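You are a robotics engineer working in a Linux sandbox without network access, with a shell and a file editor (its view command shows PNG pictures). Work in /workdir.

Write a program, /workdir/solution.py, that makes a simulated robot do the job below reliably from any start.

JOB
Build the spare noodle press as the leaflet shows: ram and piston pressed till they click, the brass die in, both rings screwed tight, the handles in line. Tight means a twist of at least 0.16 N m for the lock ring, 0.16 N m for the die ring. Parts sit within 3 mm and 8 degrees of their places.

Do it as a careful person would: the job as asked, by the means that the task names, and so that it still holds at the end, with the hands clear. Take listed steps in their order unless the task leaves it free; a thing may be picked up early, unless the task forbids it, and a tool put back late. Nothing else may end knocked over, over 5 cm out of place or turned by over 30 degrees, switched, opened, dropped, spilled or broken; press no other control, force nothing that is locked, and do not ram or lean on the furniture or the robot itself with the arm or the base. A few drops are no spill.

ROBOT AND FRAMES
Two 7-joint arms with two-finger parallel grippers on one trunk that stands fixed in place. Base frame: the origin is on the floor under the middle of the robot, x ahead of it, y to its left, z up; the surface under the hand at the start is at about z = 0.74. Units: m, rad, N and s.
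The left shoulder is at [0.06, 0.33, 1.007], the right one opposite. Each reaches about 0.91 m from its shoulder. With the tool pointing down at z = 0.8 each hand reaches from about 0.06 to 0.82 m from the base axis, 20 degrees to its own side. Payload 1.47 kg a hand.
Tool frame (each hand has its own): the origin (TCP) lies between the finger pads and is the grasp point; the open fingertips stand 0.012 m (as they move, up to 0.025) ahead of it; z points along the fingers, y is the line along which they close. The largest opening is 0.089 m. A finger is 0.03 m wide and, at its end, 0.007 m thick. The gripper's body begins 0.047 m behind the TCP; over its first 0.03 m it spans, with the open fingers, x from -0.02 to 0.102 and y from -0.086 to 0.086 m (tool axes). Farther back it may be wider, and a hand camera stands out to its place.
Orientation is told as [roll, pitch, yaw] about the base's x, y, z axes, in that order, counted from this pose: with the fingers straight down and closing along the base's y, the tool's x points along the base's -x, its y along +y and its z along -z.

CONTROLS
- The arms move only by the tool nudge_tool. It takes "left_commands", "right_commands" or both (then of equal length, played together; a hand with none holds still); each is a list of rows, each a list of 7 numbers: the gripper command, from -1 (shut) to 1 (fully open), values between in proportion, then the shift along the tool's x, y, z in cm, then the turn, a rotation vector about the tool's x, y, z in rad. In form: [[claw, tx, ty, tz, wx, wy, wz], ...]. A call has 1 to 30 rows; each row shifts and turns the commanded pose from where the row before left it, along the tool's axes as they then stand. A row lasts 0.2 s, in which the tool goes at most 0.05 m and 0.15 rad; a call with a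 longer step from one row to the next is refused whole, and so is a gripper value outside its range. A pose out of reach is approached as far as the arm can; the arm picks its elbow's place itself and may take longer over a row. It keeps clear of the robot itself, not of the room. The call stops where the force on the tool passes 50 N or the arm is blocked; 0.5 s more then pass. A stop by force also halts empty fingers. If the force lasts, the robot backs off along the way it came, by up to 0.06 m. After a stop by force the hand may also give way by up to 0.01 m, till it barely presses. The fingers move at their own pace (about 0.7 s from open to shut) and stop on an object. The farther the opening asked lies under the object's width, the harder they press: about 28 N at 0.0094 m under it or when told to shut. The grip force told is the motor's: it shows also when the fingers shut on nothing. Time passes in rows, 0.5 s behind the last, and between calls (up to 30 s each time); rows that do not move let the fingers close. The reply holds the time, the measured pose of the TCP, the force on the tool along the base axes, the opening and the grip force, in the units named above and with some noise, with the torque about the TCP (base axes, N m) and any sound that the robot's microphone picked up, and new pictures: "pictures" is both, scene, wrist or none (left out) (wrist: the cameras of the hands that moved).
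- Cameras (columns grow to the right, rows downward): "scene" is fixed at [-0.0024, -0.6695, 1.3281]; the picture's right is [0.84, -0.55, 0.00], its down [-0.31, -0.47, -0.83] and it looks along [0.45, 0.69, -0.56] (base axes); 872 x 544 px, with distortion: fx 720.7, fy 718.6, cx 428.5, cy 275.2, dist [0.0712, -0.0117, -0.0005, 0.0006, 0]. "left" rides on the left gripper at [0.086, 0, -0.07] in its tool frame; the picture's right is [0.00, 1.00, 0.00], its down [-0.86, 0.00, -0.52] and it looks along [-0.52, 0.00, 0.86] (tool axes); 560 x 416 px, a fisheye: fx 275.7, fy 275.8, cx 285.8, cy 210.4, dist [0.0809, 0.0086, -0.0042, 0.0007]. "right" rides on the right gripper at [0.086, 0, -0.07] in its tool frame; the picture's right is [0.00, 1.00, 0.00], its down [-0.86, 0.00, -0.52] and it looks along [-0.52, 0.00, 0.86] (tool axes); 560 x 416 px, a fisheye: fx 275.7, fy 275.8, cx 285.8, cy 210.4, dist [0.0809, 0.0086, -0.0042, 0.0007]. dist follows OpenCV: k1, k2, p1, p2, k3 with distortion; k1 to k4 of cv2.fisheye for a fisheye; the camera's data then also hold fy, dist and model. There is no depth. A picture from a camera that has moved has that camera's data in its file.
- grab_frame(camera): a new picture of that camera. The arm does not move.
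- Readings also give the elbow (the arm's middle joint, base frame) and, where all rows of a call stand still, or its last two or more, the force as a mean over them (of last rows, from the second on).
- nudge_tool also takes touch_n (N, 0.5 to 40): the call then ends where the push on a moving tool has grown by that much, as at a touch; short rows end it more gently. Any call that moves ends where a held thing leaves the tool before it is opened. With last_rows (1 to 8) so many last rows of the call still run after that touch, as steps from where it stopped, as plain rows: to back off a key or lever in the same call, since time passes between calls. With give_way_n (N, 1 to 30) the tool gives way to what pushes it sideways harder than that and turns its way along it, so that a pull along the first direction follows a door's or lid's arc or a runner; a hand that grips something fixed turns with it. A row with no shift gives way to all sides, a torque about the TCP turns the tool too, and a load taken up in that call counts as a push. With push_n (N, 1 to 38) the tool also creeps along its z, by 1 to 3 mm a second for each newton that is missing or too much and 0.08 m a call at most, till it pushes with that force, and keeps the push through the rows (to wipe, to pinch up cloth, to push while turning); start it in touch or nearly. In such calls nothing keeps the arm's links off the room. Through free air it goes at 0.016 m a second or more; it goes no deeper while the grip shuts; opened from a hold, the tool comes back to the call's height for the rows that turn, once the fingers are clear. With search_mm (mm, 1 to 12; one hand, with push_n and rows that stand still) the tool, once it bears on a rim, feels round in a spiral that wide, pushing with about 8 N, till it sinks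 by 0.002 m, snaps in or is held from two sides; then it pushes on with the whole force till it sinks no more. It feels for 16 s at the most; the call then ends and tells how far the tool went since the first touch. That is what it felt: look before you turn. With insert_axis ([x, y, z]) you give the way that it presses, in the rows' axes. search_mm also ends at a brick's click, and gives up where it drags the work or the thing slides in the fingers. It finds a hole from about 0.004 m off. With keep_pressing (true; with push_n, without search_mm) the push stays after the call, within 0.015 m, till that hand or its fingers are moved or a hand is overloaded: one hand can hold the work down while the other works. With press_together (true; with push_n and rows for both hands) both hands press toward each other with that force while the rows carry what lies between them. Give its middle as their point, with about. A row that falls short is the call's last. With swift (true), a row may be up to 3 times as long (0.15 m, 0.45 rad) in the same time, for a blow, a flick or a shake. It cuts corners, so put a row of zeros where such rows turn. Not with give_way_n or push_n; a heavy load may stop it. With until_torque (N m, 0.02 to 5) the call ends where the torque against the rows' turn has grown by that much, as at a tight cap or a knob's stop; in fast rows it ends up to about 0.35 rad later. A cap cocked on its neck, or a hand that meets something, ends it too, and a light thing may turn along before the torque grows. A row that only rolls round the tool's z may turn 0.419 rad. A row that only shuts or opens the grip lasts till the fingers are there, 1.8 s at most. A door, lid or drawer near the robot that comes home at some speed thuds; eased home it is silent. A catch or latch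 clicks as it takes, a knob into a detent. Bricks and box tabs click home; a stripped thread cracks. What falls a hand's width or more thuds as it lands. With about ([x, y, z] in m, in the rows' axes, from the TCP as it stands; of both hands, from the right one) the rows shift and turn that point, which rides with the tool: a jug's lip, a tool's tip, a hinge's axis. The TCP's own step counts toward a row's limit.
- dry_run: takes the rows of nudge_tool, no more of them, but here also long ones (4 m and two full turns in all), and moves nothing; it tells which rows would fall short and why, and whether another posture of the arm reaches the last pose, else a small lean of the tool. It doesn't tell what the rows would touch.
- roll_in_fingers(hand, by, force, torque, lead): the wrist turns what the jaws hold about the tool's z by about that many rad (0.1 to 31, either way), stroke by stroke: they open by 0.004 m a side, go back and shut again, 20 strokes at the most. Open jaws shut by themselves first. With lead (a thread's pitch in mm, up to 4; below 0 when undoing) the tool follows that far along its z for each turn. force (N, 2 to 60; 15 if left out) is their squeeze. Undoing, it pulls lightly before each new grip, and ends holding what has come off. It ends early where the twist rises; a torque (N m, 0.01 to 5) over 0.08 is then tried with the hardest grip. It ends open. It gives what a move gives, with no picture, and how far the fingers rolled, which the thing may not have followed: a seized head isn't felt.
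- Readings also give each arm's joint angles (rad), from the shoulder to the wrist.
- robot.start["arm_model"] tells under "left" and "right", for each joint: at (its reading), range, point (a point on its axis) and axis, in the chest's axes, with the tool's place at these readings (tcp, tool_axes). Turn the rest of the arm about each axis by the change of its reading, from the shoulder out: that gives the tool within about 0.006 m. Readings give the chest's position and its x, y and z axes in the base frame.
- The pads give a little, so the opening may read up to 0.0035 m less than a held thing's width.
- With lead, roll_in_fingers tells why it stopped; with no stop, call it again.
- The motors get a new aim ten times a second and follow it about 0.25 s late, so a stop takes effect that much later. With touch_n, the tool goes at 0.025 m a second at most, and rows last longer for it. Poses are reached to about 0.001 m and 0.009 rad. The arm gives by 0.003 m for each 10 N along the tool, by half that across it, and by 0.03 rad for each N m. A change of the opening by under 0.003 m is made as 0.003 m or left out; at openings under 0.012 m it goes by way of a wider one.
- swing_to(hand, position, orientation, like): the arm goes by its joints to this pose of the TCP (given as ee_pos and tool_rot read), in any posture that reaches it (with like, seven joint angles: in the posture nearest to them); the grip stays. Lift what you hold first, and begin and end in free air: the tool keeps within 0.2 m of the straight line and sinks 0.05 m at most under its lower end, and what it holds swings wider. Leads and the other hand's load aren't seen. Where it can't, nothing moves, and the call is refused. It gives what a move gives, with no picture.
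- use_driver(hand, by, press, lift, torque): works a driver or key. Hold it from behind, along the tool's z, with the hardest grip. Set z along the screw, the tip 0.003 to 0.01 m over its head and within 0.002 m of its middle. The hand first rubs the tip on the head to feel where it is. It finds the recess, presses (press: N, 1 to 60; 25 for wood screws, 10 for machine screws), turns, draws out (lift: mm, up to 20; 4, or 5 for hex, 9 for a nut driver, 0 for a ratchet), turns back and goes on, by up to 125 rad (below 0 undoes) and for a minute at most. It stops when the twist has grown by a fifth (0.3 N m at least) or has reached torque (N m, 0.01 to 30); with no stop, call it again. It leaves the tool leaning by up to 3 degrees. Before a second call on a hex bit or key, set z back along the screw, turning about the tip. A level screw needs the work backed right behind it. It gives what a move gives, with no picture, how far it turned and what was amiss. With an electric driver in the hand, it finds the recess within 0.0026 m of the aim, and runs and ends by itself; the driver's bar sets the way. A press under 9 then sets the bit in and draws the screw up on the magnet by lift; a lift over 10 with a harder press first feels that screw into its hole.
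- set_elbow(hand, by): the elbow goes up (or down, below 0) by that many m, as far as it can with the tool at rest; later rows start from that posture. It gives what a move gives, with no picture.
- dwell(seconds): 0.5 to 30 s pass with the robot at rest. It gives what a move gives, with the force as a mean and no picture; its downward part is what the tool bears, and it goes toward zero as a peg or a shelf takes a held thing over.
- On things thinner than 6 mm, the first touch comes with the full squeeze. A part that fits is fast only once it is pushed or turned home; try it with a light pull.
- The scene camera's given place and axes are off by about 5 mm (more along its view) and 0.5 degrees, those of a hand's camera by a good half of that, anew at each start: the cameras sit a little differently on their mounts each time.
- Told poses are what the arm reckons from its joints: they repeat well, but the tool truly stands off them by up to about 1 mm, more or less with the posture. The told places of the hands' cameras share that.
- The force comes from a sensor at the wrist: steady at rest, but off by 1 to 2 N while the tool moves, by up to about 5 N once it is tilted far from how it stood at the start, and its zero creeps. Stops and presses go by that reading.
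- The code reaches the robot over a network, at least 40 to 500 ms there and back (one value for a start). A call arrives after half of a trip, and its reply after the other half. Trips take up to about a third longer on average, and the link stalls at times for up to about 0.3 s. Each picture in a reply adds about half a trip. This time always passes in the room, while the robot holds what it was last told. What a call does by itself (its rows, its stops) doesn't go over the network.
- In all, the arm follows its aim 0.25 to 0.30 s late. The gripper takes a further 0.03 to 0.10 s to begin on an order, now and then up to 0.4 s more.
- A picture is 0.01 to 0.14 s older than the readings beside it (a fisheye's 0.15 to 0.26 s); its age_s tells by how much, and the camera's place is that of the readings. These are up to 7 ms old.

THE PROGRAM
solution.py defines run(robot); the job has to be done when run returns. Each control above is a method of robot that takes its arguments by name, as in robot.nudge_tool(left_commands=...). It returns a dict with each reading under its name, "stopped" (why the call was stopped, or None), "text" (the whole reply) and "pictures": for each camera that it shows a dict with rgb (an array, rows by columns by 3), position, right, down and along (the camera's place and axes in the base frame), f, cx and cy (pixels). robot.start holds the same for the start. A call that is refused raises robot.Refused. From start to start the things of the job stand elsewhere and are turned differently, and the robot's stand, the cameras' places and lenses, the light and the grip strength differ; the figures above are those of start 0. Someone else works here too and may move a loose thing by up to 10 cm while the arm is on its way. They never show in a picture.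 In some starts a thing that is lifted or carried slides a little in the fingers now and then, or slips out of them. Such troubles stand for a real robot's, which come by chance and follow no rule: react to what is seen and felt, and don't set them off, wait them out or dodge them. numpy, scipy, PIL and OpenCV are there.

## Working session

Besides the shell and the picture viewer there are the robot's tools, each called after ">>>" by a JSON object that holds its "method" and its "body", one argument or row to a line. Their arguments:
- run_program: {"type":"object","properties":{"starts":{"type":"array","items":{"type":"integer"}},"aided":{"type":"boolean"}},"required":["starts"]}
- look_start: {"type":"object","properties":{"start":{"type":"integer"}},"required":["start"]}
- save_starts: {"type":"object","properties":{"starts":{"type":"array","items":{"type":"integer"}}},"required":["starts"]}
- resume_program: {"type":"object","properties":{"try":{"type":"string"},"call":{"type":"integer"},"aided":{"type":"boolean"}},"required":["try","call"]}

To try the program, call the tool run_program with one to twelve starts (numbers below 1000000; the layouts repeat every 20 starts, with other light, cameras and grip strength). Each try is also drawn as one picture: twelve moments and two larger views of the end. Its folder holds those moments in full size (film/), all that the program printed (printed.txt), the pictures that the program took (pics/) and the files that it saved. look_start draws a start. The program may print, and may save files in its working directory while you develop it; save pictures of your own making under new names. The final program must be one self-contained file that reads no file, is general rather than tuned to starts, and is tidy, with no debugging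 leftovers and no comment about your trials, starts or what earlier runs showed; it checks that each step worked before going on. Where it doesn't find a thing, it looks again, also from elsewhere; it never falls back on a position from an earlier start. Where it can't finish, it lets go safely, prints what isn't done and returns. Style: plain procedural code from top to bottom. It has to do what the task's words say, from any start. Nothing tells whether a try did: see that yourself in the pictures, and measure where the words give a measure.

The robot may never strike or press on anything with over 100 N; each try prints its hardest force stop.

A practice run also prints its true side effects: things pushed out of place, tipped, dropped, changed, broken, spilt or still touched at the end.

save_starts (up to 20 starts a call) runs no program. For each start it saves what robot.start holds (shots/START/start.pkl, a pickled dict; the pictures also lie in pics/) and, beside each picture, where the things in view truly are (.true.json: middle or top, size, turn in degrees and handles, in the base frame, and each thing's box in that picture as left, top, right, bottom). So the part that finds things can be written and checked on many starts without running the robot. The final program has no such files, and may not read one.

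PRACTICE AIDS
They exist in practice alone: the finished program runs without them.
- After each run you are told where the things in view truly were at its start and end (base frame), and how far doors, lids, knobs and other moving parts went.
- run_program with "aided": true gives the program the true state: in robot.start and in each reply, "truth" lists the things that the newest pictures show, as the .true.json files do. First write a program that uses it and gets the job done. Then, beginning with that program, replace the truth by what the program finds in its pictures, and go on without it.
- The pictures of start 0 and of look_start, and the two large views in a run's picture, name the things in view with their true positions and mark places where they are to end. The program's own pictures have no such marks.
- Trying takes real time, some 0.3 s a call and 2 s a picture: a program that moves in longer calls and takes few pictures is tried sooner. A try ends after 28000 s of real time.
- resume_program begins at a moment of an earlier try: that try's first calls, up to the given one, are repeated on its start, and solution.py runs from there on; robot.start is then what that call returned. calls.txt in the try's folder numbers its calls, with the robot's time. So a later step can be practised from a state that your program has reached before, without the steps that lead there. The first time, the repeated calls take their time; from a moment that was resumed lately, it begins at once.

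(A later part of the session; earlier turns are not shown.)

```bash
cd /workdir/runs/022_start62; ls; cut -c1-210 log.txt | head -230
```

```text
calls.txt
cams.pkl
data.pkl
film
film.png
log.txt
map0.png
pics
printed.txt
solution.py
look 0 tour  left t 8.2 cpu 0
look 1 tour  left t 12.0 cpu 0
look 2 tour  left t 15.8 cpu 0
look 3 tour  left t 18.8 cpu 0
look 4 tour  left t 24.1 cpu 0
look 5 tour  left t 28.2 cpu 0
look 6 tour  left t 30.4 cpu 0
look 7 tour  left t 34.5 cpu 1
look 8 tour  left t 38.6 cpu 1
calibrated [  3.985   0.011  -2.031  -3.78  -12.139   7.256] 3748 0.35236172572156166 [-0.219 -0.211  4.049]
look 9 tour  right t 50.3 cpu 1
look 10 tour  right t 53.4 cpu 2
look 11 tour  right t 57.2 cpu 2
look 12 tour  right t 60.3 cpu 2
look 13 tour  right t 65.6 cpu 2
look 14 tour  right t 69.8 cpu 2
look 15 tour  right t 72.1 cpu 2
look 16 tour  right t 76.2 cpu 2
look 17 tour  right t 81.1 cpu 2
calibrated [-0.631 -0.554  1.729  4.948 -4.757  1.898] 3682 0.2116125536009289 [-0.191 -0.242  4.123]
  find pale [(2.18, [0.462, 0.081, 0.749], 1)]
  find dark [(2.06, [0.323, 0.317, 0.749], 1), (0.0, [0.362, 0.439, 0.749], 1)]
  find barrel [(1.83, [0.431, -0.102, 0.792], 1), (1.45, [0.568, -0.107, 0.792], 1), (0.0, [0.783, -0.547, 0.762], 0)]
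  find lock [(2.12, [0.297, -0.039, 0.748], 1), (0.0, [0.3, -0.036, 0.765], 0), (0.0, [0.302, 0.004, 0.764], 0)]
  find cap [(2.17, [0.625, 0.291, 0.751], 1), (1.71, [0.626, 0.293, 0.751], -1), (1.44, [0.618, 0.285, 0.764], 0)]
  find sleeve [(2.29, [0.566, -0.105, 0.759], 1), (1.38, [0.565, -0.104, 0.763], 0), (0.0, [0.7, 0.179, 0.759], 1)]
  find die [(2.24, [0.558, -0.368, 0.747], 1), (1.88, [0.557, -0.369, 0.747], -1), (1.59, [0.555, -0.363, 0.759], 0)]
  find piston [(1.77, [0.603, 0.22, 0.748], 1), (1.46, [0.602, 0.219, 0.748], -1), (1.16, [0.348, -0.268, 0.755], 0)]
  find ram [(1.89, [0.51, 0.307, 0.754], 0), (1.67, [0.506, 0.305, 0.754], 0), (0.0, [0.478, 0.29, 0.79], 1)]
site faults 0.0000
look 18 tell_ends_apart ram left t 101.2 cpu 9
  ends [0.74, 0.56]
  track ram edges 0.58 moved [-0.006  0.     0.   ] err (array([-0. , -0.9,  0. ]), 90)
plan ram left merit 0.032 room 0.065 stretch 0.432 twist -2.56 lean 0.00 open 0.050
look 19 pick_up ram left t 110.4 cpu 10
  track ram edges 0.55 moved [-0.516 -0.499  0.   ] err (array([-0.2,  0.4,  0. ]), 90)
look 20 pick_up ram left t 114.9 cpu 10
  track ram edges 0.53 moved [1.047 1.384 0.   ] err (array([-1.8, -0.1,  0. ]), 90)
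look 21 pick_up ram left t 117.6 cpu 10
  track ram edges 0.56 moved [0.073 0.489 0.   ] err (array([-2.5,  0.2,  0. ]), 90)
   gripped t 117.6 l [0.491, 0.2973, 0.7684] F [-0.2, 0.0, -0.2] T [0.02, -0.05, 0.01] gap 0.0283 28.4 q7 -2.604  
  presented [0.047, 0.054, 0.166, 2.487, 1.742, 1.447, 0.6]
look 22 hand_over ram right t 132.8 cpu 10
  offered edges 0.46 [-0.638  1.193 -2.332] err (array([ 0.4, -0.2,  0.7]), 0)
   taken t 137.4 r [0.4176, 0.0012, 1.0693] F [-0.1, 0.0, 0.1] T [-0.01, 0.01, 0.04] gap 0.0283 28.6 q7 -2.381  
look 23 hand_over ram right t 143.7 cpu 10
  taken edges 0.50 (array([-0.001,  0.   ,  0.103]), array([[ 0.   , -1.   , -0.   ],        [-1.   , -0.   ,  0.001],        [-0.001,  0.   , -1.   ]])) err (array([ 0.6, -0.4, -0.8]), 1)
look 24 put_on ram right t 149.7 cpu 10
  load ram edges 0.50 [-0.67  -0.262  0.731] [0.003 0.002 0.   ] err (array([ 0. , -1. , -0.1]), 1)
  track pale edges 0.61 moved [-0.348  1.773  0.   ] err (array([-0.1, -0.9,  0. ]), 0)
look 25 put_on ram right t 151.6 cpu 10
  over ram (array([-0.9, -0.5]), 1)
   lower ram foot 0.0144 t 153.3 r [0.461, 0.0824, 0.8573] F [-0.2, -0.2, 0.2] T [-0.04, -0.02, 0.0] gap 0.0283 28.0 q7 -1.7 stopped in row 5 (right hand): the force on the tool changed by as muc 
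   lower ram foot 0.0145 t 154.4 r [0.4608, 0.0829, 0.8574] F [-0.1, 0.2, -0.1] T [-0.04, -0.01, 0.0] gap 0.0283 27.7 q7 -1.7 stopped in row 2 (right hand): the force on the tool changed by as muc 
TROUBLE rim ram 0.014524857815083836
   lower ram foot 0.0065 t 158.3 r [0.4598, 0.0836, 0.8494] F [-0.2, 0.0, 0.5] T [-0.02, -0.01, -0.01] gap 0.0283 27.4 q7 -1.691 stopped in row 7 (right hand): the force on the tool changed by as muc 
   lower ram foot 0.0065 t 159.4 r [0.46, 0.0838, 0.8494] F [-0.2, 0.2, 0.7] T [-0.05, -0.02, -0.01] gap 0.0283 28.4 q7 -1.691 stopped in row 2 (right hand): the force on the tool changed by as muc 
   press foot 0.0036 t 161.6 r [0.4609, 0.085, 0.8465] F [-4.4, -4.7, 19.2] T [-0.31, 0.14, 0.02] gap 0.0283 28.0 q7 -1.684  heard: snap
look 26 put_on ram right t 165.9 cpu 10
  track pale edges 0.55 moved [0.447 1.859 0.   ] err (array([ 0.3, -0.5,  0. ]), 0)
  track ram edges 0.43 moved [-1.126  0.378  0.   ] err (array([ 1.5, -0.2,  0. ]), 0)
  seated ram 1.2
plan piston left merit 0.036 room 0.027 stretch 0.554 twist 0.99 lean 0.00 open 0.052
look 27 pick_up piston left t 179.1 cpu 10
  track piston edges 0.56 moved [-0.202  0.721  0.   ] err (array([ 0.2, -0.8,  0. ]), 0)
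look 28 pick_up piston left t 183.6 cpu 10
  track piston edges 0.61 moved [0.026 0.279 0.   ] err (array([ 0.5, -0.7,  0. ]), 0)
look 29 pick_up piston left t 185.7 cpu 10
  track piston edges 0.57 moved [-0.048 -0.258  0.   ] err (array([ 0.9, -0.5,  0. ]), 0)
   gripped t 185.7 l [0.6031, 0.2205, 0.768] F [-0.3, -0.2, -0.1] T [0.04, -0.03, 0.0] gap 0.0295 27.5 q7 1.061  
look 30 put_on piston left t 190.8 cpu 10
  load piston edges 0.62 [-0.9   -0.003  0.682] [ 0.001 -0.01   0.001] err (array([ 0.3, -0.5,  0.4]), 0)
  track ram edges 0.47 moved [ 0.189 -0.832  0.   ] err (array([-0.1, -0.3,  0. ]), 0)
look 31 put_on piston left t 192.7 cpu 10
  over piston (array([0., 0.]), 0)
   lower piston foot 0.1054 t 194.4 l [0.4625, 0.0837, 0.8734] F [0.3, 0.4, 0.4] T [-0.03, 0.1, 0.01] gap 0.0295 28.1 q7 1.374 stopped in row 5 (left hand): the force on the tool changed by as much 
   lower piston foot 0.1055 t 195.5 l [0.4625, 0.0837, 0.8735] F [-0.2, 0.2, 0.7] T [0.02, 0.05, 0.0] gap 0.0295 28.5 q7 1.374 stopped in row 2 (left hand): the force on the tool changed by as much 
   press foot 0.0966 t 197.7 l [0.463, 0.0834, 0.8646] F [-6.7, 3.8, 18.4] T [0.16, 0.14, 0.04] gap 0.0295 28.0 q7 1.381  heard: snap
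look 32 put_on piston left t 202.0 cpu 11
  track pale edges 0.55 moved [ 0.587 -0.871  0.   ] err (array([-0.3, -1.3,  0. ]), 0)
  track piston edges 0.58 moved [-0.222  0.256  0.   ] err (array([-0.3, -1. ,  0. ]), 0)
  seated piston 0.3
plan barrel right merit 0.037 room 0.067 stretch 0.443 twist -0.55 lean 0.00 open 0.059
look 33 pick_up barrel right t 214.4 cpu 11
  track barrel edges 0.49 moved [-0.012 -0.006  0.   ] err (array([ 0.4, -0.4,  0. ]), 0)
look 34 pick_up barrel right t 218.8 cpu 11
  track barrel edges 0.56 moved [ 0.241 -0.04   0.   ] err (array([ 0.6, -0.4,  0. ]), 0)
look 35 pick_up barrel right t 221.4 cpu 11
  track barrel edges 0.55 moved [-0.188 -0.401  0.   ] err (array([ 0.4, -0.2,  0. ]), 0)
   gripped t 221.4 r [0.4315, -0.102, 0.8423] F [0.1, 0.4, 0.2] T [-0.04, 0.01, -0.02] gap 0.0376 27.3 q7 0.621  
look 36 put_on barrel right t 225.5 cpu 11
  load barrel edges 0.51 [-0.383 -0.098  0.131] [ 0.002 -0.002  0.001] err (array([ 0.3, -0.2,  0.1]), 0)
  track piston edges 0.58 moved [0.584 1.021 0.   ] err (array([ 1.3, -0.1,  0. ]), 0)
look 37 put_on barrel right t 227.5 cpu 11
  over barrel (array([1., 0.]), 0)
   lower barrel foot 0.0180 t 233.8 r [0.4634, 0.0846, 0.8603] F [-0.2, -0.2, 0.2] T [-0.01, -0.01, 0.0] gap 0.0376 27.6 q7 1.068 stopped in row 28 (right hand): the force on the tool changed by as mu 
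   lower barrel foot 0.0180 t 234.9 r [0.4635, 0.0845, 0.8603] F [-0.3, -0.2, 0.5] T [-0.02, 0.0, 0.0] gap 0.0376 27.9 q7 1.068 stopped in row 2 (right hand): the force on the tool changed by as muc 
look 38 put_on barrel right t 237.7 cpu 11
  track pale edges 0.57 moved [-0.124  0.689  0.   ] err (array([0.2, 0.6, 0. ]), 0)
  track barrel edges 0.49 moved [ 0.152 -0.398  0.   ] err (array([0.3, 0.2, 0. ]), 0)
  seated barrel 0.4
plan dark left merit 0.028 room 0.012 stretch 0.263 twist 1.26 lean 0.00 open 0.088
look 39 pick_up dark left t 250.7 cpu 11
  track dark edges 0.58 moved [ 0.461 -0.309  0.   ] err (array([-0.3, -1.2,  0. ]), 0)
look 40 pick_up dark left t 255.5 cpu 11
  track dark edges 0.54 moved [0.007 1.101 0.   ] err (array([ 0.8, -0.9,  0. ]), 0)
look 41 pick_up dark left t 258.1 cpu 11
  track dark edges 0.56 moved [ 0.466 -0.234  0.   ] err (array([ 0.7, -1.4,  0. ]), 0)
   gripped t 258.1 l [0.3227, 0.3163, 0.7651] F [0.0, -0.3, -0.2] T [0.08, -0.01, 0.0] gap 0.066 27.4 q7 1.087  
look 42 put_on dark left t 264.3 cpu 11
  load dark edges 0.57 [-0.002 -0.205 -0.147] [-0.002 -0.024 -0.002] err (array([ 0.6, -0.9, -0.1]), 0)
  track barrel edges 0.53 moved [ 0.567 -1.031  0.   ] err (array([ 0.9, -0.3,  0. ]), 0)
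look 43 put_on dark left t 267.5 cpu 11
  over dark (array([0., 0.]), 0)
   lower dark foot 0.0524 t 272.4 l [0.4627, 0.0849, 0.8175] F [0.0, 0.0, -0.9] T [-0.01, 0.01, 0.01] gap 0.066 27.8 q7 0.44  
look 44 put_on dark left t 275.5 cpu 11
  track dark edges 0.52 moved [0.397 0.418 0.   ] err (array([ 1.4, -0.7,  0. ]), 0)
  track barrel edges 0.61 moved [-0.318  0.014  0.   ] err (array([ 1.1, -0.8,  0. ]), 0)
  seated dark 0.3
plan sleeve right merit 0.036 room 0.030 stretch 0.555 twist -0.42 lean 0.00 open 0.068
look 45 pick_up sleeve right t 285.4 cpu 12
  track sleeve edges 0.66 moved [0.013 0.01  0.   ] err (array([ 0.2, -0.6,  0. ]), 0)
look 46 pick_up sleeve right t 289.9 cpu 12
  track sleeve edges 0.59 moved [ 0.488 -0.187  0.   ] err (array([ 0.7, -0.8,  0. ]), 0)
look 47 pick_up sleeve right t 292.7 cpu 12
  track sleeve edges 0.60 moved [ 0.105 -0.678  0.   ] err (array([-0.2, -0.5,  0. ]), 0)
   gripped t 292.7 r [0.5671, -0.1049, 0.783] F [0.1, 0.1, 0.1] T [-0.03, 0.01, 0.0] gap 0.0456 27.7 q7 0.606  
look 48 put_on sleeve right t 298.9 cpu 12
  load sleeve edges 0.51 [-0.376 -0.085  0.205] [ 0.001 -0.008 -0.001] err (array([ 0.2, -0.7, -0.3]), 0)
  track barrel edges 0.55 moved [-0.648  0.563  0.   ] err (array([ 0.5, -0.5,  0. ]), 0)
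look 49 put_on sleeve right t 300.8 cpu 12
  over sleeve (array([0., 0.]), 0)
   lower sleeve foot 0.0419 t 306.4 r [0.4636, 0.0851, 0.8249] F [-0.1, 0.2, 0.4] T [-0.05, -0.01, 0.0] gap 0.0451 28.0 q7 0.993 stopped in row 24 (right hand): the force on the tool changed by as mu 
   lower sleeve foot 0.0419 t 307.4 r [0.4636, 0.0851, 0.8249] F [-0.3, -0.2, 0.4] T [-0.04, 0.0, 0.0] gap 0.0451 28.0 q7 0.991 stopped in row 2 (right hand): the force on the tool changed by as muc 
look 50 put_on sleeve right t 310.4 cpu 12
  track dark edges 0.48 moved [0.115 0.452 0.   ] err (array([ 0.6, -0. ,  0. ]), 0)
  track sleeve edges 0.51 moved [2.916 0.106 0.   ] err (array([3.5, 0.1, 0. ]), 0)
  seated sleeve 2.9
plan lock right merit 0.039 room 0.034 stretch 0.375 twist -0.89 lean 0.00 open 0.071
look 51 pick_up lock right t 314.5 cpu 12
  track lock edges 0.70 moved [0.168 0.337 0.   ] err (array([-0.2, -0.1,  0. ]), 0)
look 52 pick_up lock right t 319.2 cpu 12
  track lock edges 0.69 moved [ 0.009 -0.002  0.   ] err (array([-0.2, -0.1,  0. ]), 0)
look 53 pick_up lock right t 321.8 cpu 12
  track lock edges 0.71 moved [-0.486 -0.452  0.   ] err (array([-0.7, -0.4, -1. ]), 0)
   gripped t 321.8 r [0.2962, -0.039, 0.7659] F [-0.1, 0.5, 0.0] T [-0.07, -0.01, 0.0] gap 0.0484 27.8 q7 1.002  
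look 54 put_on lock right t 327.0 cpu 12
  load lock edges 0.65 [-1.138  0.06   0.133] [-0.    -0.03  -0.001] err (array([-0.6, -0.5, -0.3]), 0)
  track barrel edges 0.51 moved [-0.514 -0.195  0.   ] err (array([ 0.1, -0.2,  0. ]), 0)
look 55 put_on lock right t 328.9 cpu 12
  over lock (array([0., 1.]), 0)
   lower lock foot 0.1201 t 330.6 r [0.4631, 0.0857, 0.886] F [0.0, 0.2, -0.3] T [-0.08, 0.02, 0.0] gap 0.0484 27.4 q7 0.963 stopped in row 5 (right hand): the force on the tool changed by as muc 
   lower lock foot 0.0854 t 333.5 r [0.4626, 0.085, 0.8513] F [-0.3, -0.3, 0.4] T [-0.07, 0.0, -0.01] gap 0.0484 27.9 q7 0.979 stopped in row 11 (right hand): the force on the tool changed by as mu 
   lower lock foot 0.0854 t 334.5 r [0.4627, 0.0851, 0.8513] F [0.0, 0.1, -0.1] T [-0.08, 0.0, -0.01] gap 0.0484 28.1 q7 0.979 stopped in row 2 (right hand): the force on the tool changed by as muc 
look 56 put_on lock right t 337.5 cpu 12
  track dark edges 0.48 moved [0.905 0.194 0.   ] err (array([ 1., -0.,  0.]), 0)
  track lock edges 0.59 moved [-1.475 -0.534  0.   ] err (array([-0.5, -0.6,  0. ]), 0)
  seated lock 1.6
   holding t 355.0 l [0.3544, 0.1074, 0.772] F [0.3, -0.8, 0.1] T [0.1, 0.04, 0.05] gap 0.0295 27.7 q7 -1.927  
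look 57 screw lock right t 360.2 cpu 13
  track barrel edges 0.57 moved [-1.134 -0.493  0.   ] err (array([ 0.4, -0.2,  0. ]), 0)
   rolled t 425.5 r [0.4624, 0.0824, 0.8453] F [0.1, 0.4, -0.4] T [-0.05, 0.02, -0.01] gap 0.0725 0.0 q7 0.531 the twist at the wrist rose to the torque asked for fingers rolled: 15.184 | strokes: 7 | stopped: 
  sank 0.0047
look 58 screw lock right t 427.5 cpu 13
  track dark edges 0.51 moved [1.456 1.472 0.   ] err (array([1.6, 0.5, 0. ]), 0)
  track lock edges 0.59 moved [-1.877 -1.823  0.   ] err (array([-0.5,  0.3,  0. ]), 0)
  seated lock 2.6
plan die right merit 0.037 room 0.028 stretch 0.499 twist 0.08 lean 0.00 open 0.060
look 59 pick_up die right t 447.7 cpu 13
  track die edges 0.69 moved [-0.578 -0.192  0.   ] err (array([ 0.4, -0.2,  0.5]), 0)
look 60 pick_up die right t 452.2 cpu 13
  track die edges 0.71 moved [ 0.034 -0.293  0.   ] err (array([ 0.4, -0.5,  0.5]), 0)
look 61 pick_up die right t 454.8 cpu 13
  track die edges 0.74 moved [ 0.127 -0.558  0.   ] err (array([ 0.6, -0.6, -0.5]), 0)
   gripped t 454.8 r [0.5576, -0.3681, 0.7683] F [0.2, 0.3, -0.1] T [-0.04, 0.03, -0.01] gap 0.0379 27.9 q7 -0.244  
look 62 put_on die right t 460.3 cpu 13
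  load die edges 0.72 [-1.878 -0.081  1.245] [ 0.001 -0.011 -0.001] err (array([-0. ,  0.1, -0.3]), 0)
  SLID die err (array([-1.8,  0.2, -1.5]), 0)
  track barrel edges 0.62 moved [-1.353 -1.515  0.   ] err (array([-0. , -0.6,  0. ]), 0)
look 63 put_on die right t 462.4 cpu 13
  over die (array([ 2., -0.]), 1)
   lower die foot 0.1187 t 464.3 r [0.4645, 0.0851, 0.8883] F [-1.3, 0.1, -0.4] T [-0.08, 0.0, 0.0] gap 0.0379 28.0 q7 0.789 stopped in row 6 (right hand): the force on the tool changed by as muc 
   lower die foot 0.1180 t 465.4 r [0.4643, 0.0851, 0.8876] F [-1.1, 0.0, -1.7] T [-0.11, 0.03, 0.0] gap 0.0379 28.1 q7 0.789 stopped in row 2 (right hand): the force on the tool changed by as muc 
look 64 put_on die right t 468.4 cpu 13
  track dark edges 0.50 moved [0.408 0.241 0.   ] err (array([-0.6, -0.3,  0. ]), 0)
  track die edges 0.66 moved [-0.211 -0.205  0.   ] err (array([ 0.2, -0.5,  0.5]), 0)
  seated die 0.3
plan cap left merit 0.035 room 0.028 stretch 0.566 twist 0.59 lean 0.00 open 0.070
look 65 pick_up cap left t 481.3 cpu 13
  track cap edges 0.71 moved [0.111 1.156 0.   ] err (array([ 0.9, -0.7,  0. ]), 0)
look 66 pick_up cap left t 485.8 cpu 13
  track cap edges 0.66 moved [0.051 0.249 0.   ] err (array([ 1. , -0.5,  0. ]), 0)
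look 67 pick_up cap left t 488.4 cpu 13
  track cap edges 0.67 moved [-0.014 -0.007  0.   ] err (array([ 1. , -0.5,  0. ]), 0)
   gripped t 488.4 l [0.6251, 0.292, 0.7701] F [0.5, -0.3, 0.0] T [0.04, 0.08, 0.01] gap 0.0475 27.5 q7 0.609  
look 68 put_on cap left t 493.8 cpu 14
  load cap edges 0.70 [-0.664 -0.122  0.181] [-0.002 -0.01   0.   ] err (array([-0.2, -0.9, -0. ]), 0)
  track die edges 0.64 moved [-0.14  -0.501  0.   ] err (array([-0.2, -0.9,  0.5]), 0)
look 69 put_on cap left t 495.7 cpu 14
  over cap (array([-1.4, -0.4]), 0)
   lower cap foot 0.1288 t 497.5 l [0.4634, 0.0841, 0.8989] F [0.5, 0.2, 0.0] T [-0.01, 0.08, 0.0] gap 0.0475 28.1 q7 1.086 stopped in row 6 (left hand): the force on the tool changed by as much 
   lower cap foot 0.1180 t 499.1 l [0.4631, 0.0845, 0.8881] F [0.5, 0.0, 0.0] T [0.0, 0.03, 0.0] gap 0.0475 27.6 q7 1.089 stopped in row 5 (left hand): the force on the tool changed by as much 
   lower cap foot 0.1180 t 500.1 l [0.4631, 0.0844, 0.8881] F [0.5, -0.2, 0.5] T [0.03, 0.05, 0.0] gap 0.0475 28.3 q7 1.089 stopped in row 2 (left hand): the force on the tool changed by as much 
look 70 put_on cap left t 503.2 cpu 14
  track dark edges 0.51 moved [ 0.283 -0.474  0.   ] err (array([-0.2, -1.4,  0. ]), 0)
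  track cap edges 0.68 moved [-0.151  0.649  0.   ] err (array([ 0. , -0.8,  0. ]), 0)
  seated cap 0.7
   holding t 516.8 l [0.3543, 0.1068, 0.772] F [0.1, 0.5, 0.7] T [0.06, 0.02, 0.08] gap 0.0295 27.4 q7 -1.133  
look 71 screw cap right t 524.2 cpu 14
  track cap edges 0.66 moved [-1.099  1.312  0.   ] err (array([ 0.5, -1. ,  0. ]), 0)
   rolled t 577.4 r [0.4608, 0.0829, 0.8809] F [0.1, 0.7, -0.3] T [-0.1, 0.03, 0.0] gap 0.0703 0.1 q7 0.911 the twist at the wrist rose to the torque asked for fingers rolled: 12.514 | strokes: 6 | stopped: the
  sank 0.0051
look 72 screw cap right t 579.4 cpu 14
  track dark edges 0.51 moved [ 1.266 -1.177  0.   ] err (array([ 0.7, -0.1,  0. ]), 0)
  track cap edges 0.65 moved [-1.689 -0.555  0.   ] err (array([ 0.1, -0.7,  0. ]), 0)
  seated cap 1.8
PRINT done
end 594.8 cpu 14
```

View /workdir/runs/022_start62/map0.png

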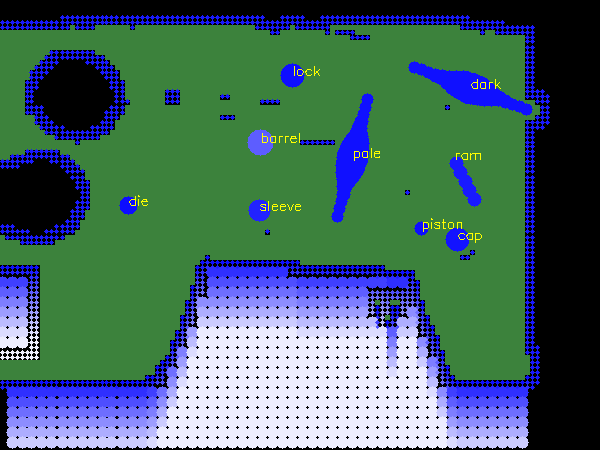

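>>> {"method": "run_program", "body": {
  "starts": [63,64,65,66,67,68,69,70,71,72],
  "aided": true
}}

```text
start 63: the program ran to its end; ended at 559 s after 253 calls; force stops 0; side effects: none; picture: runs/023_start63/film.png
truly, at the start (base frame, m): pale wooden handle middle [0.592, -0.19, 0.749], turned 8.0 degrees; pipe barrel middle [0.426, -0.321, 0.792], turned 21.0 degrees; dark wooden handle middle [0.459, 0.111, 0.749], turned -83.0 degrees; ribbed sleeve middle [0.509, -0.29, 0.759], turned -75.0 degrees; brass noodle die middle [0.489, -0.085, 0.747], turned -158.0 degrees; wooden ram middle [0.69, -0.008, 0.754], turned 161.0 degrees; piston head middle [0.731, 0.221, 0.748], turned -61.0 degrees; lock ring middle [0.613, -0.382, 0.748], turned 114.0 degrees; die ring middle [0.585, 0.065, 0.751], turned -8.0 degrees; slotted ribbon die middle [0.49, -0.42, 0.747], turned -60.0 degrees
truly, at the end (base frame, m): pale wooden handle middle [0.438, -0.141, 0.749], turned 105.0 degrees; pipe barrel middle [0.426, -0.321, 0.792], turned 21.0 degrees; dark wooden handle middle [0.459, 0.111, 0.749], turned -83.0 degrees; ribbed sleeve middle [0.509, -0.29, 0.759], turned -75.0 degrees; brass noodle die middle [0.489, -0.085, 0.747], turned -158.0 degrees; wooden ram middle [0.438, -0.141, 0.796], turned 88.0 degrees; piston head middle [0.731, 0.221, 0.748], turned -61.0 degrees; lock ring middle [0.613, -0.382, 0.748], turned 114.0 degrees; die ring middle [0.585, 0.065, 0.751], turned -8.0 degrees; slotted ribbon die middle [0.49, -0.42, 0.747], turned -60.0 degrees; pink mesh rack middle [0.485, -0.615, 0.75], turned -90.0 degrees; leaflet middle [0.923, -0.023, 0.873], turned -93.0 degrees; light switch rocker middle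 [1.034, 0.05, 1.243], turned to 7.0 degrees (shut -7.0, open 7.0); bamboo spacer middle [0.43, -0.8, 0.757], turned -90.0 degrees
truly, parts that move: light switch rocker turns from -7 (shut) to 7 (open) degrees: 7 at the start, 7 to 7 on the way, 7 at the end
TROUBLE the ram is not where it was 160.0 ([0.69, -0.008, 0.754], 90)
TROUBLE the left arm fell short 300.1 ([0.731, 0.221, 0.748], 0)
TROUBLE the left arm fell short 309.9 ([0.731, 0.221, 0.748], 0)
TROUBLE the left arm fell short 370.0 ([0.731, 0.221, 0.748], 0)
TROUBLE the left arm fell short 434.5 ([0.731, 0.221, 0.748], 0)
TROUBLE the left arm fell short 495.2 ([0.731, 0.221, 0.748], 0)
TROUBLE the left arm fell short 559.1 ([0.731, 0.221, 0.748], 0)
too many mishaps with the piston

start 64: the program ran to its end; ended at 361 s after 184 calls; force stops 0; side effects: none; picture: runs/023_start64/film.png
truly, at the start (base frame, m): pale wooden handle middle [0.488, -0.108, 0.749], turned 91.0 degrees; pipe barrel middle [0.626, -0.178, 0.792], turned 156.0 degrees; dark wooden handle middle [0.36, -0.027, 0.749], turned -84.0 degrees; ribbed sleeve middle [0.547, -0.416, 0.759], turned 169.0 degrees; brass noodle die middle [0.622, -0.289, 0.747], turned 166.0 degrees; wooden ram middle [0.504, 0.158, 0.754], turned -111.0 degrees; piston head middle [0.459, 0.086, 0.748], turned -129.0 degrees; lock ring middle [0.337, -0.308, 0.748], turned -16.0 degrees; die ring middle [0.606, -0.016, 0.751], turned 72.0 degrees; slotted ribbon die middle [0.39, -0.47, 0.747], turned -60.0 degrees
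truly, at the end (base frame, m): pale wooden handle middle [0.521, -0.04, 0.749], turned -30.0 degrees; pipe barrel middle [0.626, -0.178, 0.792], turned 156.0 degrees; dark wooden handle middle [0.36, -0.027, 0.749], turned -84.0 degrees; ribbed sleeve middle [0.547, -0.416, 0.759], turned 169.0 degrees; brass noodle die middle [0.622, -0.289, 0.747], turned 166.0 degrees; wooden ram middle [0.568, 0.088, 0.754], turned -4.0 degrees; piston head middle [0.459, 0.086, 0.748], turned -129.0 degrees; lock ring middle [0.337, -0.308, 0.748], turned -16.0 degrees; die ring middle [0.606, -0.016, 0.751], turned 72.0 degrees; slotted ribbon die middle [0.39, -0.47, 0.747], turned -60.0 degrees; pink mesh rack middle [0.385, -0.665, 0.75], turned -90.0 degrees
TROUBLE the left hand was stopped on its way 152.9 ([0.481, 0.208, 0.754], 91)
TROUBLE the ram was lost as it was lifted 222.5 ([0.528, 0.232, 0.754], 90)
TROUBLE swing refused left [0.42 0.02 1.  ] it found no way there; nothing moved
TROUBLE the left arm could not reach across 303.1 ([0.42, 0.221, 0.994], 70)
TROUBLE the left arm fell short 322.7 ([0.568, 0.088, 0.754], 90)
TROUBLE the left arm fell short 353.6 ([0.568, 0.088, 0.754], 90)
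TROUBLE the left arm fell short 361.1 ([0.568, 0.088, 0.754], 90)
too many mishaps with the ram

start 65: the program ran to its end; ended at 718 s after 366 calls; force stops 0; side effects: none; picture: runs/023_start65/film.png
truly, at the start (base frame, m): pale wooden handle middle [0.561, -0.213, 0.749], turned 93.0 degrees; pipe barrel middle [0.428, -0.15, 0.792], turned 42.0 degrees; dark wooden handle middle [0.357, 0.052, 0.749], turned 112.0 degrees; ribbed sleeve middle [0.569, -0.423, 0.759], turned 120.0 degrees; brass noodle die middle [0.669, -0.111, 0.747], turned 90.0 degrees; wooden ram middle [0.504, 0.073, 0.754], turned 79.0 degrees; piston head middle [0.692, 0.041, 0.748], turned -75.0 degrees; lock ring middle [0.467, -0.34, 0.748], turned 138.0 degrees; die ring middle [0.718, 0.164, 0.751], turned 95.0 degrees; slotted ribbon die middle [0.44, -0.42, 0.747], turned -60.0 degrees
truly, at the end (base frame, m): pale wooden handle middle [0.543, -0.021, 0.749], turned 46.0 degrees; pipe barrel middle [0.543, -0.021, 0.81], turned -52.0 degrees; dark wooden handle middle [0.544, -0.021, 0.773], turned 45.0 degrees; ribbed sleeve middle [0.543, -0.021, 0.801], turned 114.0 degrees; brass noodle die middle [0.544, -0.021, 0.863], turned 91.0 degrees; lock ring middle [0.543, -0.021, 0.828], turned 32.0 degrees; die ring middle [0.718, 0.164, 0.751], turned 95.0 degrees; slotted ribbon die middle [0.44, -0.42, 0.747], turned -60.0 degrees; pink mesh rack middle [0.435, -0.615, 0.75], turned -90.0 degrees; leaflet middle [0.856, -0.101, 0.873], turned -92.0 degrees; bamboo spacer middle [0.38, -0.8, 0.757], turned -90.0 degrees
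TROUBLE the left arm fell short 516.8 ([0.718, 0.164, 0.751], 0)
TROUBLE the left arm fell short 525.7 ([0.718, 0.164, 0.751], 0)
TROUBLE the left arm fell short 569.8 ([0.718, 0.164, 0.751], 0)
TROUBLE the left arm fell short 617.9 ([0.718, 0.164, 0.751], 0)
TROUBLE the left arm fell short 666.7 ([0.718, 0.164, 0.751], 0)
TROUBLE the left arm fell short 718.1 ([0.718, 0.164, 0.751], 0)
too many mishaps with the die ring

start 66: the program ran to its end; ended at 674 s after 294 calls; force stops 0; side effects: none; picture: runs/023_start66/film.png
truly, at the start (base frame, m): pale wooden handle middle [0.53, 0.03, 0.749], turned -90.0 degrees; pipe barrel middle [0.682, 0.147, 0.792], turned 30.0 degrees; dark wooden handle middle [0.399, 0.221, 0.749], turned 112.0 degrees; ribbed sleeve middle [0.554, -0.171, 0.759], turned 150.0 degrees; brass noodle die middle [0.678, -0.187, 0.747], turned -92.0 degrees; wooden ram middle [0.773, 0.206, 0.754], turned -1.0 degrees; piston head middle [0.444, 0.004, 0.748], turned 52.0 degrees; lock ring middle [0.624, -0.093, 0.748], turned 176.0 degrees; die ring middle [0.618, 0.015, 0.751], turned 148.0 degrees; slotted ribbon die middle [0.44, -0.27, 0.747], turned -60.0 degrees; pink mesh rack middle [0.435, -0.465, 0.75], turned -90.0 degrees; pink mesh rack middle [0.635, -0.535, 0.75], turned -70.0 degrees; leaflet middle [0.859, -0.087, 0.873], turned -83.0 degrees
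truly, at the end (base frame, m): pale wooden handle middle [0.527, 0.028, 0.749], turned -88.0 degrees; pipe barrel middle [0.527, 0.027, 0.81], turned -171.0 degrees; dark wooden handle middle [0.526, 0.028, 0.773], turned 93.0 degrees; ribbed sleeve middle [0.527, 0.027, 0.801], turned 151.0 degrees; brass noodle die middle [0.527, 0.027, 0.863], turned -90.0 degrees; lock ring middle [0.527, 0.027, 0.828], turned -43.0 degrees; die ring middle [0.527, 0.027, 0.863], turned 136.0 degrees; pink mesh rack middle [0.435, -0.465, 0.75], turned -90.0 degrees; bamboo spacer middle [0.38, -0.65, 0.757], turned -90.0 degrees; slotted ribbon die middle [0.44, -0.27, 0.747], turned -60.0 degrees; pink mesh rack middle [0.635, -0.535, 0.75], turned -70.0 degrees; tower foot middle [0.53, -0.75, 0.796], turned -90.0 degrees
TROUBLE rim ram 0.014537880266902725
TROUBLE rim ram 0.014162487353365005
TROUBLE rim ram 0.014461863541985864
TROUBLE rim lock 0.12060105910884944
TROUBLE rim cap 0.12880000000000003
TROUBLE rim cap 0.12880000000000003
done

start 67: the program ran to its end; ended at 835 s after 404 calls; force stops 0; side effects: none; picture: runs/023_start67/film.png
truly, at the start (base frame, m): pale wooden handle middle [0.349, -0.159, 0.749], turned 176.0 degrees; pipe barrel middle [0.53, -0.161, 0.792], turned 161.0 degrees; dark wooden handle middle [0.583, 0.043, 0.749], turned -80.0 degrees; ribbed sleeve middle [0.269, -0.25, 0.759], turned 6.0 degrees; brass noodle die middle [0.48, -0.419, 0.747], turned 56.0 degrees; wooden ram middle [0.641, 0.251, 0.754], turned -45.0 degrees; piston head middle [0.466, 0.066, 0.748], turned -173.0 degrees; lock ring middle [0.543, -0.293, 0.748], turned -124.0 degrees; die ring middle [0.386, 0.268, 0.751],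 turned -95.0 degrees; slotted ribbon die middle [0.34, -0.37, 0.747], turned -60.0 degrees; pink mesh rack middle [0.335, -0.565, 0.75], turned -90.0 degrees; pink mesh rack middle [0.535, -0.635, 0.75], turned -70.0 degrees; leaflet middle [0.772, -0.066, 0.873], turned -87.0 degrees
truly, at the end (base frame, m): pale wooden handle middle [0.382, 0.022, 0.749], turned -106.0 degrees; pipe barrel middle [0.381, 0.022, 0.81], turned 108.0 degrees; dark wooden handle middle [0.381, 0.022, 0.773], turned -105.0 degrees; ribbed sleeve middle [0.381, 0.022, 0.801], turned 3.0 degrees; brass noodle die middle [0.381, 0.022, 0.863], turned 61.0 degrees; lock ring middle [0.381, 0.022, 0.828], turned 168.0 degrees; die ring middle [0.381, 0.022, 0.863], turned -123.0 degrees; slotted ribbon die middle [0.34, -0.37, 0.747], turned -60.0 degrees; pink mesh rack middle [0.335, -0.565, 0.75], turned -90.0 degrees; pink mesh rack middle [0.535, -0.635, 0.75], turned -70.0 degrees; bamboo spacer middle [0.28, -0.75, 0.757], turned -90.0 degrees
TROUBLE the left hand was stopped on its way 142.9 ([0.584, 0.246, 0.754], 90)
TROUBLE the right hand was stopped on its way 575.1 ([0.462, -0.342, 0.747], 0)
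TROUBLE the right hand was stopped on its way 634.8 ([0.437, -0.284, 0.747], 0)
done

start 68: the program ran to its end; ended at 658 s after 254 calls; force stops 0; side effects: none; picture: runs/023_start68/film.png
truly, at the start (base frame, m): pale wooden handle middle [0.46, -0.066, 0.749], turned 84.0 degrees; pipe barrel middle [0.553, -0.332, 0.792], turned 44.0 degrees; dark wooden handle middle [0.3, -0.027, 0.749], turned 95.0 degrees; ribbed sleeve middle [0.384, -0.322, 0.759], turned 122.0 degrees; brass noodle die middle [0.464, -0.38, 0.747], turned 125.0 degrees; wooden ram middle [0.564, -0.156, 0.754], turned 30.0 degrees; piston head middle [0.496, 0.164, 0.748], turned 69.0 degrees; lock ring middle [0.297, -0.26, 0.748], turned -47.0 degrees; die ring middle [0.408, 0.137, 0.751], turned 166.0 degrees; slotted ribbon die middle [0.34, -0.47, 0.747], turned -60.0 degrees; leaflet middle [0.734, -0.11, 0.873], turned -93.0 degrees
truly, at the end (base frame, m): pale wooden handle middle [0.458, -0.067, 0.749], turned 85.0 degrees; pipe barrel middle [0.459, -0.066, 0.81], turned 173.0 degrees; dark wooden handle middle [0.459, -0.066, 0.773], turned 85.0 degrees; ribbed sleeve middle [0.459, -0.066, 0.801], turned 120.0 degrees; brass noodle die middle [0.458, -0.066, 0.864], turned 126.0 degrees; lock ring middle [0.459, -0.066, 0.828], turned 67.0 degrees; die ring middle [0.459, -0.066, 0.863], turned 155.0 degrees; slotted ribbon die middle [0.34, -0.47, 0.747], turned -60.0 degrees; pink mesh rack middle [0.335, -0.665, 0.75], turned -90.0 degrees; pink mesh rack middle [0.535, -0.735, 0.75], turned -70.0 degrees
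done

start 69: the program ran to its end; ended at 824 s after 398 calls; force stops 0; side effects: none; picture: runs/023_start69/film.png
truly, at the start (base frame, m): pale wooden handle middle [0.542, -0.238, 0.749], turned 86.0 degrees; pipe barrel middle [0.337, -0.144, 0.792], turned 148.0 degrees; dark wooden handle middle [0.287, 0.133, 0.749], turned 78.0 degrees; ribbed sleeve middle [0.427, -0.399, 0.759], turned 138.0 degrees; brass noodle die middle [0.305, -0.278, 0.747], turned 10.0 degrees; wooden ram middle [0.443, -0.007, 0.754], turned -137.0 degrees; piston head middle [0.461, 0.291, 0.748], turned 83.0 degrees; lock ring middle [0.44, -0.272, 0.748], turned -163.0 degrees; die ring middle [0.56, -0.011, 0.751], turned -129.0 degrees; slotted ribbon die middle [0.34, -0.37, 0.747], turned -60.0 degrees
truly, at the end (base frame, m): pale wooden handle middle [0.462, 0.102, 0.749], turned 17.0 degrees; pipe barrel middle [0.462, 0.103, 0.81], turned -85.0 degrees; dark wooden handle middle [0.462, 0.102, 0.773], turned -163.0 degrees; ribbed sleeve middle [0.462, 0.102, 0.801], turned 136.0 degrees; brass noodle die middle [0.462, 0.102, 0.863], turned 8.0 degrees; lock ring middle [0.462, 0.103, 0.828], turned -52.0 degrees; die ring middle [0.462, 0.102, 0.863], turned -139.0 degrees; slotted ribbon die middle [0.34, -0.37, 0.747], turned -60.0 degrees; pink mesh rack middle [0.335, -0.565, 0.75], turned -90.0 degrees; pink mesh rack middle [0.535, -0.635, 0.75], turned -70.0 degrees; bamboo spacer middle [0.28, -0.75, 0.757], turned -90.0 degrees
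TROUBLE the ram is not where it was 137.9 ([0.445, -0.006, 0.754], 90)
TROUBLE swing refused left [0.42 0.02 1.  ] it found no way there; nothing moved
TROUBLE the left arm could not reach across 217.0 ([0.419, 0.22, 0.995], 71)
TROUBLE the left hand was stopped on its way 223.0 ([0.41, 0.178, 0.754], 90)
TROUBLE the fingers met something near the sleeve 453.6 ([0.494, -0.384, 0.759], 0)
done

start 70: the program ran to its end; ended at 558 s after 294 calls; force stops 0; side effects: np ram is still touched; picture: runs/023_start70/film.png
truly, at the start (base frame, m): pale wooden handle middle [0.447, 0.015, 0.749], turned -100.0 degrees; pipe barrel middle [0.293, -0.135, 0.792], turned 146.0 degrees; dark wooden handle middle [0.317, 0.208, 0.749], turned 92.0 degrees; ribbed sleeve middle [0.324, -0.054, 0.759], turned -67.0 degrees; brass noodle die middle [0.399, -0.17, 0.747], turned -139.0 degrees; wooden ram middle [0.674, 0.354, 0.754], turned 17.0 degrees; piston head middle [0.545, 0.17, 0.748], turned -124.0 degrees; lock ring middle [0.468, -0.249, 0.748], turned -39.0 degrees; die ring middle [0.487, 0.284, 0.751], turned -79.0 degrees; leaflet middle [0.674, -0.092, 0.873], turned -100.0 degrees; slotted ribbon die middle [0.34, -0.27, 0.747], turned -60.0 degrees
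truly, at the end (base frame, m): pale wooden handle middle [0.447, 0.015, 0.749], turned -100.0 degrees; pipe barrel middle [0.293, -0.135, 0.792], turned 146.0 degrees; dark wooden handle middle [0.317, 0.208, 0.749], turned 92.0 degrees; ribbed sleeve middle [0.324, -0.054, 0.759], turned -67.0 degrees; brass noodle die middle [0.399, -0.17, 0.747], turned -139.0 degrees; wooden ram middle [0.42, 0.222, 1.005], turned 180.0 degrees; piston head middle [0.545, 0.17, 0.748], turned -124.0 degrees; lock ring middle [0.468, -0.249, 0.748], turned -39.0 degrees; die ring middle [0.487, 0.284, 0.751], turned -79.0 degrees; pink mesh rack middle [0.335, -0.465, 0.75], turned -90.0 degrees; bamboo spacer middle [0.28, -0.65, 0.757], turned -90.0 degrees; slotted ribbon die middle [0.34, -0.27, 0.747], turned -60.0 degrees; pink mesh rack middle [0.535, -0.535, 0.75], turned -70.0 degrees; tower foot middle [0.43, -0.75, 0.796], turned -90.0 degrees; leaflet middle [0.674, -0.092, 0.873], turned -100.0 degrees
TROUBLE swing refused left [0.42 0.02 1.  ] it found no way there; nothing moved
TROUBLE the left arm could not reach across 127.3 ([0.419, 0.222, 0.994], 79)
TROUBLE swing refused left [0.42 0.02 1.  ] it found no way there; nothing moved
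TROUBLE the left arm could not reach across 215.1 ([0.419, 0.222, 1.006], 90)
TROUBLE swing refused left [0.42 0.02 1.  ] it found no way there; nothing moved
TROUBLE the left arm could not reach across 301.9 ([0.419, 0.223, 1.006], 90)
TROUBLE swing refused left [0.42 0.02 1.  ] it found no way there; nothing moved
TROUBLE the left arm could not reach across 387.0 ([0.42, 0.223, 1.006], 90)
TROUBLE swing refused left [0.42 0.02 1.  ] it found no way there; nothing moved
TROUBLE the left arm could not reach across 472.0 ([0.42, 0.223, 1.006], 90)
TROUBLE swing refused left [0.42 0.02 1.  ] it found no way there; nothing moved
TROUBLE the left arm could not reach across 557.8 ([0.42, 0.222, 1.005], 90)
too many mishaps with the ram

start 71: the program ran to its end; ended at 723 s after 323 calls; force stops 0; side effects: none; picture: runs/023_start71/film.png
truly, at the start (base frame, m): pale wooden handle middle [0.558, -0.225, 0.749], turned -9.0 degrees; pipe barrel middle [0.365, -0.252, 0.792], turned -7.0 degrees; dark wooden handle middle [0.357, 0.007, 0.749], turned -92.0 degrees; ribbed sleeve middle [0.453, 0.011, 0.759], turned 23.0 degrees; brass noodle die middle [0.597, -0.107, 0.747], turned 159.0 degrees; wooden ram middle [0.586, 0.167, 0.754], turned -120.0 degrees; piston head middle [0.456, 0.298, 0.748], turned -68.0 degrees; lock ring middle [0.492, -0.117, 0.748], turned 122.0 degrees; die ring middle [0.441, 0.131, 0.751], turned 1.0 degrees; slotted ribbon die middle [0.44, -0.32, 0.747], turned -60.0 degrees
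truly, at the end (base frame, m): pale wooden handle middle [0.564, 0.037, 0.749], turned 121.0 degrees; pipe barrel middle [0.564, 0.038, 0.81], turned 85.0 degrees; dark wooden handle middle [0.564, 0.038, 0.773], turned -59.0 degrees; ribbed sleeve middle [0.564, 0.038, 0.801], turned 37.0 degrees; brass noodle die middle [0.564, 0.038, 0.863], turned 160.0 degrees; lock ring middle [0.564, 0.038, 0.828], turned -159.0 degrees; die ring middle [0.564, 0.038, 0.863], turned -9.0 degrees; pink mesh rack middle [0.435, -0.515, 0.75], turned -90.0 degrees; slotted ribbon die middle [0.44, -0.32, 0.747], turned -60.0 degrees; bamboo spacer middle [0.38, -0.7, 0.757], turned -90.0 degrees; pink mesh rack middle [0.635, -0.585, 0.75], turned -70.0 degrees
TROUBLE the ram is not where it was 145.6 ([0.657, 0.204, 0.754], 90)
done

start 72: the program ran to its end; ended at 602 s after 276 calls; force stops 0; side effects: none; picture: runs/023_start72/film.png
truly, at the start (base frame, m): pale wooden handle middle [0.529, -0.096, 0.749], turned 4.0 degrees; pipe barrel middle [0.675, -0.464, 0.792], turned 156.0 degrees; dark wooden handle middle [0.34, -0.023, 0.749], turned -87.0 degrees; ribbed sleeve middle [0.474, -0.182, 0.759], turned -3.0 degrees; brass noodle die middle [0.607, -0.297, 0.747], turned -124.0 degrees; wooden ram middle [0.67, 0.18, 0.754], turned -71.0 degrees; piston head middle [0.49, -0.27, 0.748], turned 35.0 degrees; lock ring middle [0.33, -0.279, 0.748], turned 177.0 degrees; die ring middle [0.531, 0.145, 0.751], turned 118.0 degrees; slotted ribbon die middle [0.39, -0.47, 0.747], turned -60.0 degrees; leaflet middle [0.806, -0.187, 0.873], turned -83.0 degrees
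truly, at the end (base frame, m): pale wooden handle middle [0.501, 0.003, 0.749], turned 104.0 degrees; pipe barrel middle [0.501, 0.004, 0.81], turned 114.0 degrees; dark wooden handle middle [0.501, 0.004, 0.773], turned -75.0 degrees; ribbed sleeve middle [0.501, 0.004, 0.801], turned -6.0 degrees; brass noodle die middle [0.501, 0.004, 0.863], turned -123.0 degrees; lock ring middle [0.501, 0.004, 0.828], turned 121.0 degrees; die ring middle [0.501, 0.004, 0.863], turned 104.0 degrees; slotted ribbon die middle [0.39, -0.47, 0.747], turned -60.0 degrees; pink mesh rack middle [0.385, -0.665, 0.75], turned -90.0 degrees
TROUBLE rim cap 0.12919999999999998
TROUBLE rim cap 0.12870000000000004
done
```

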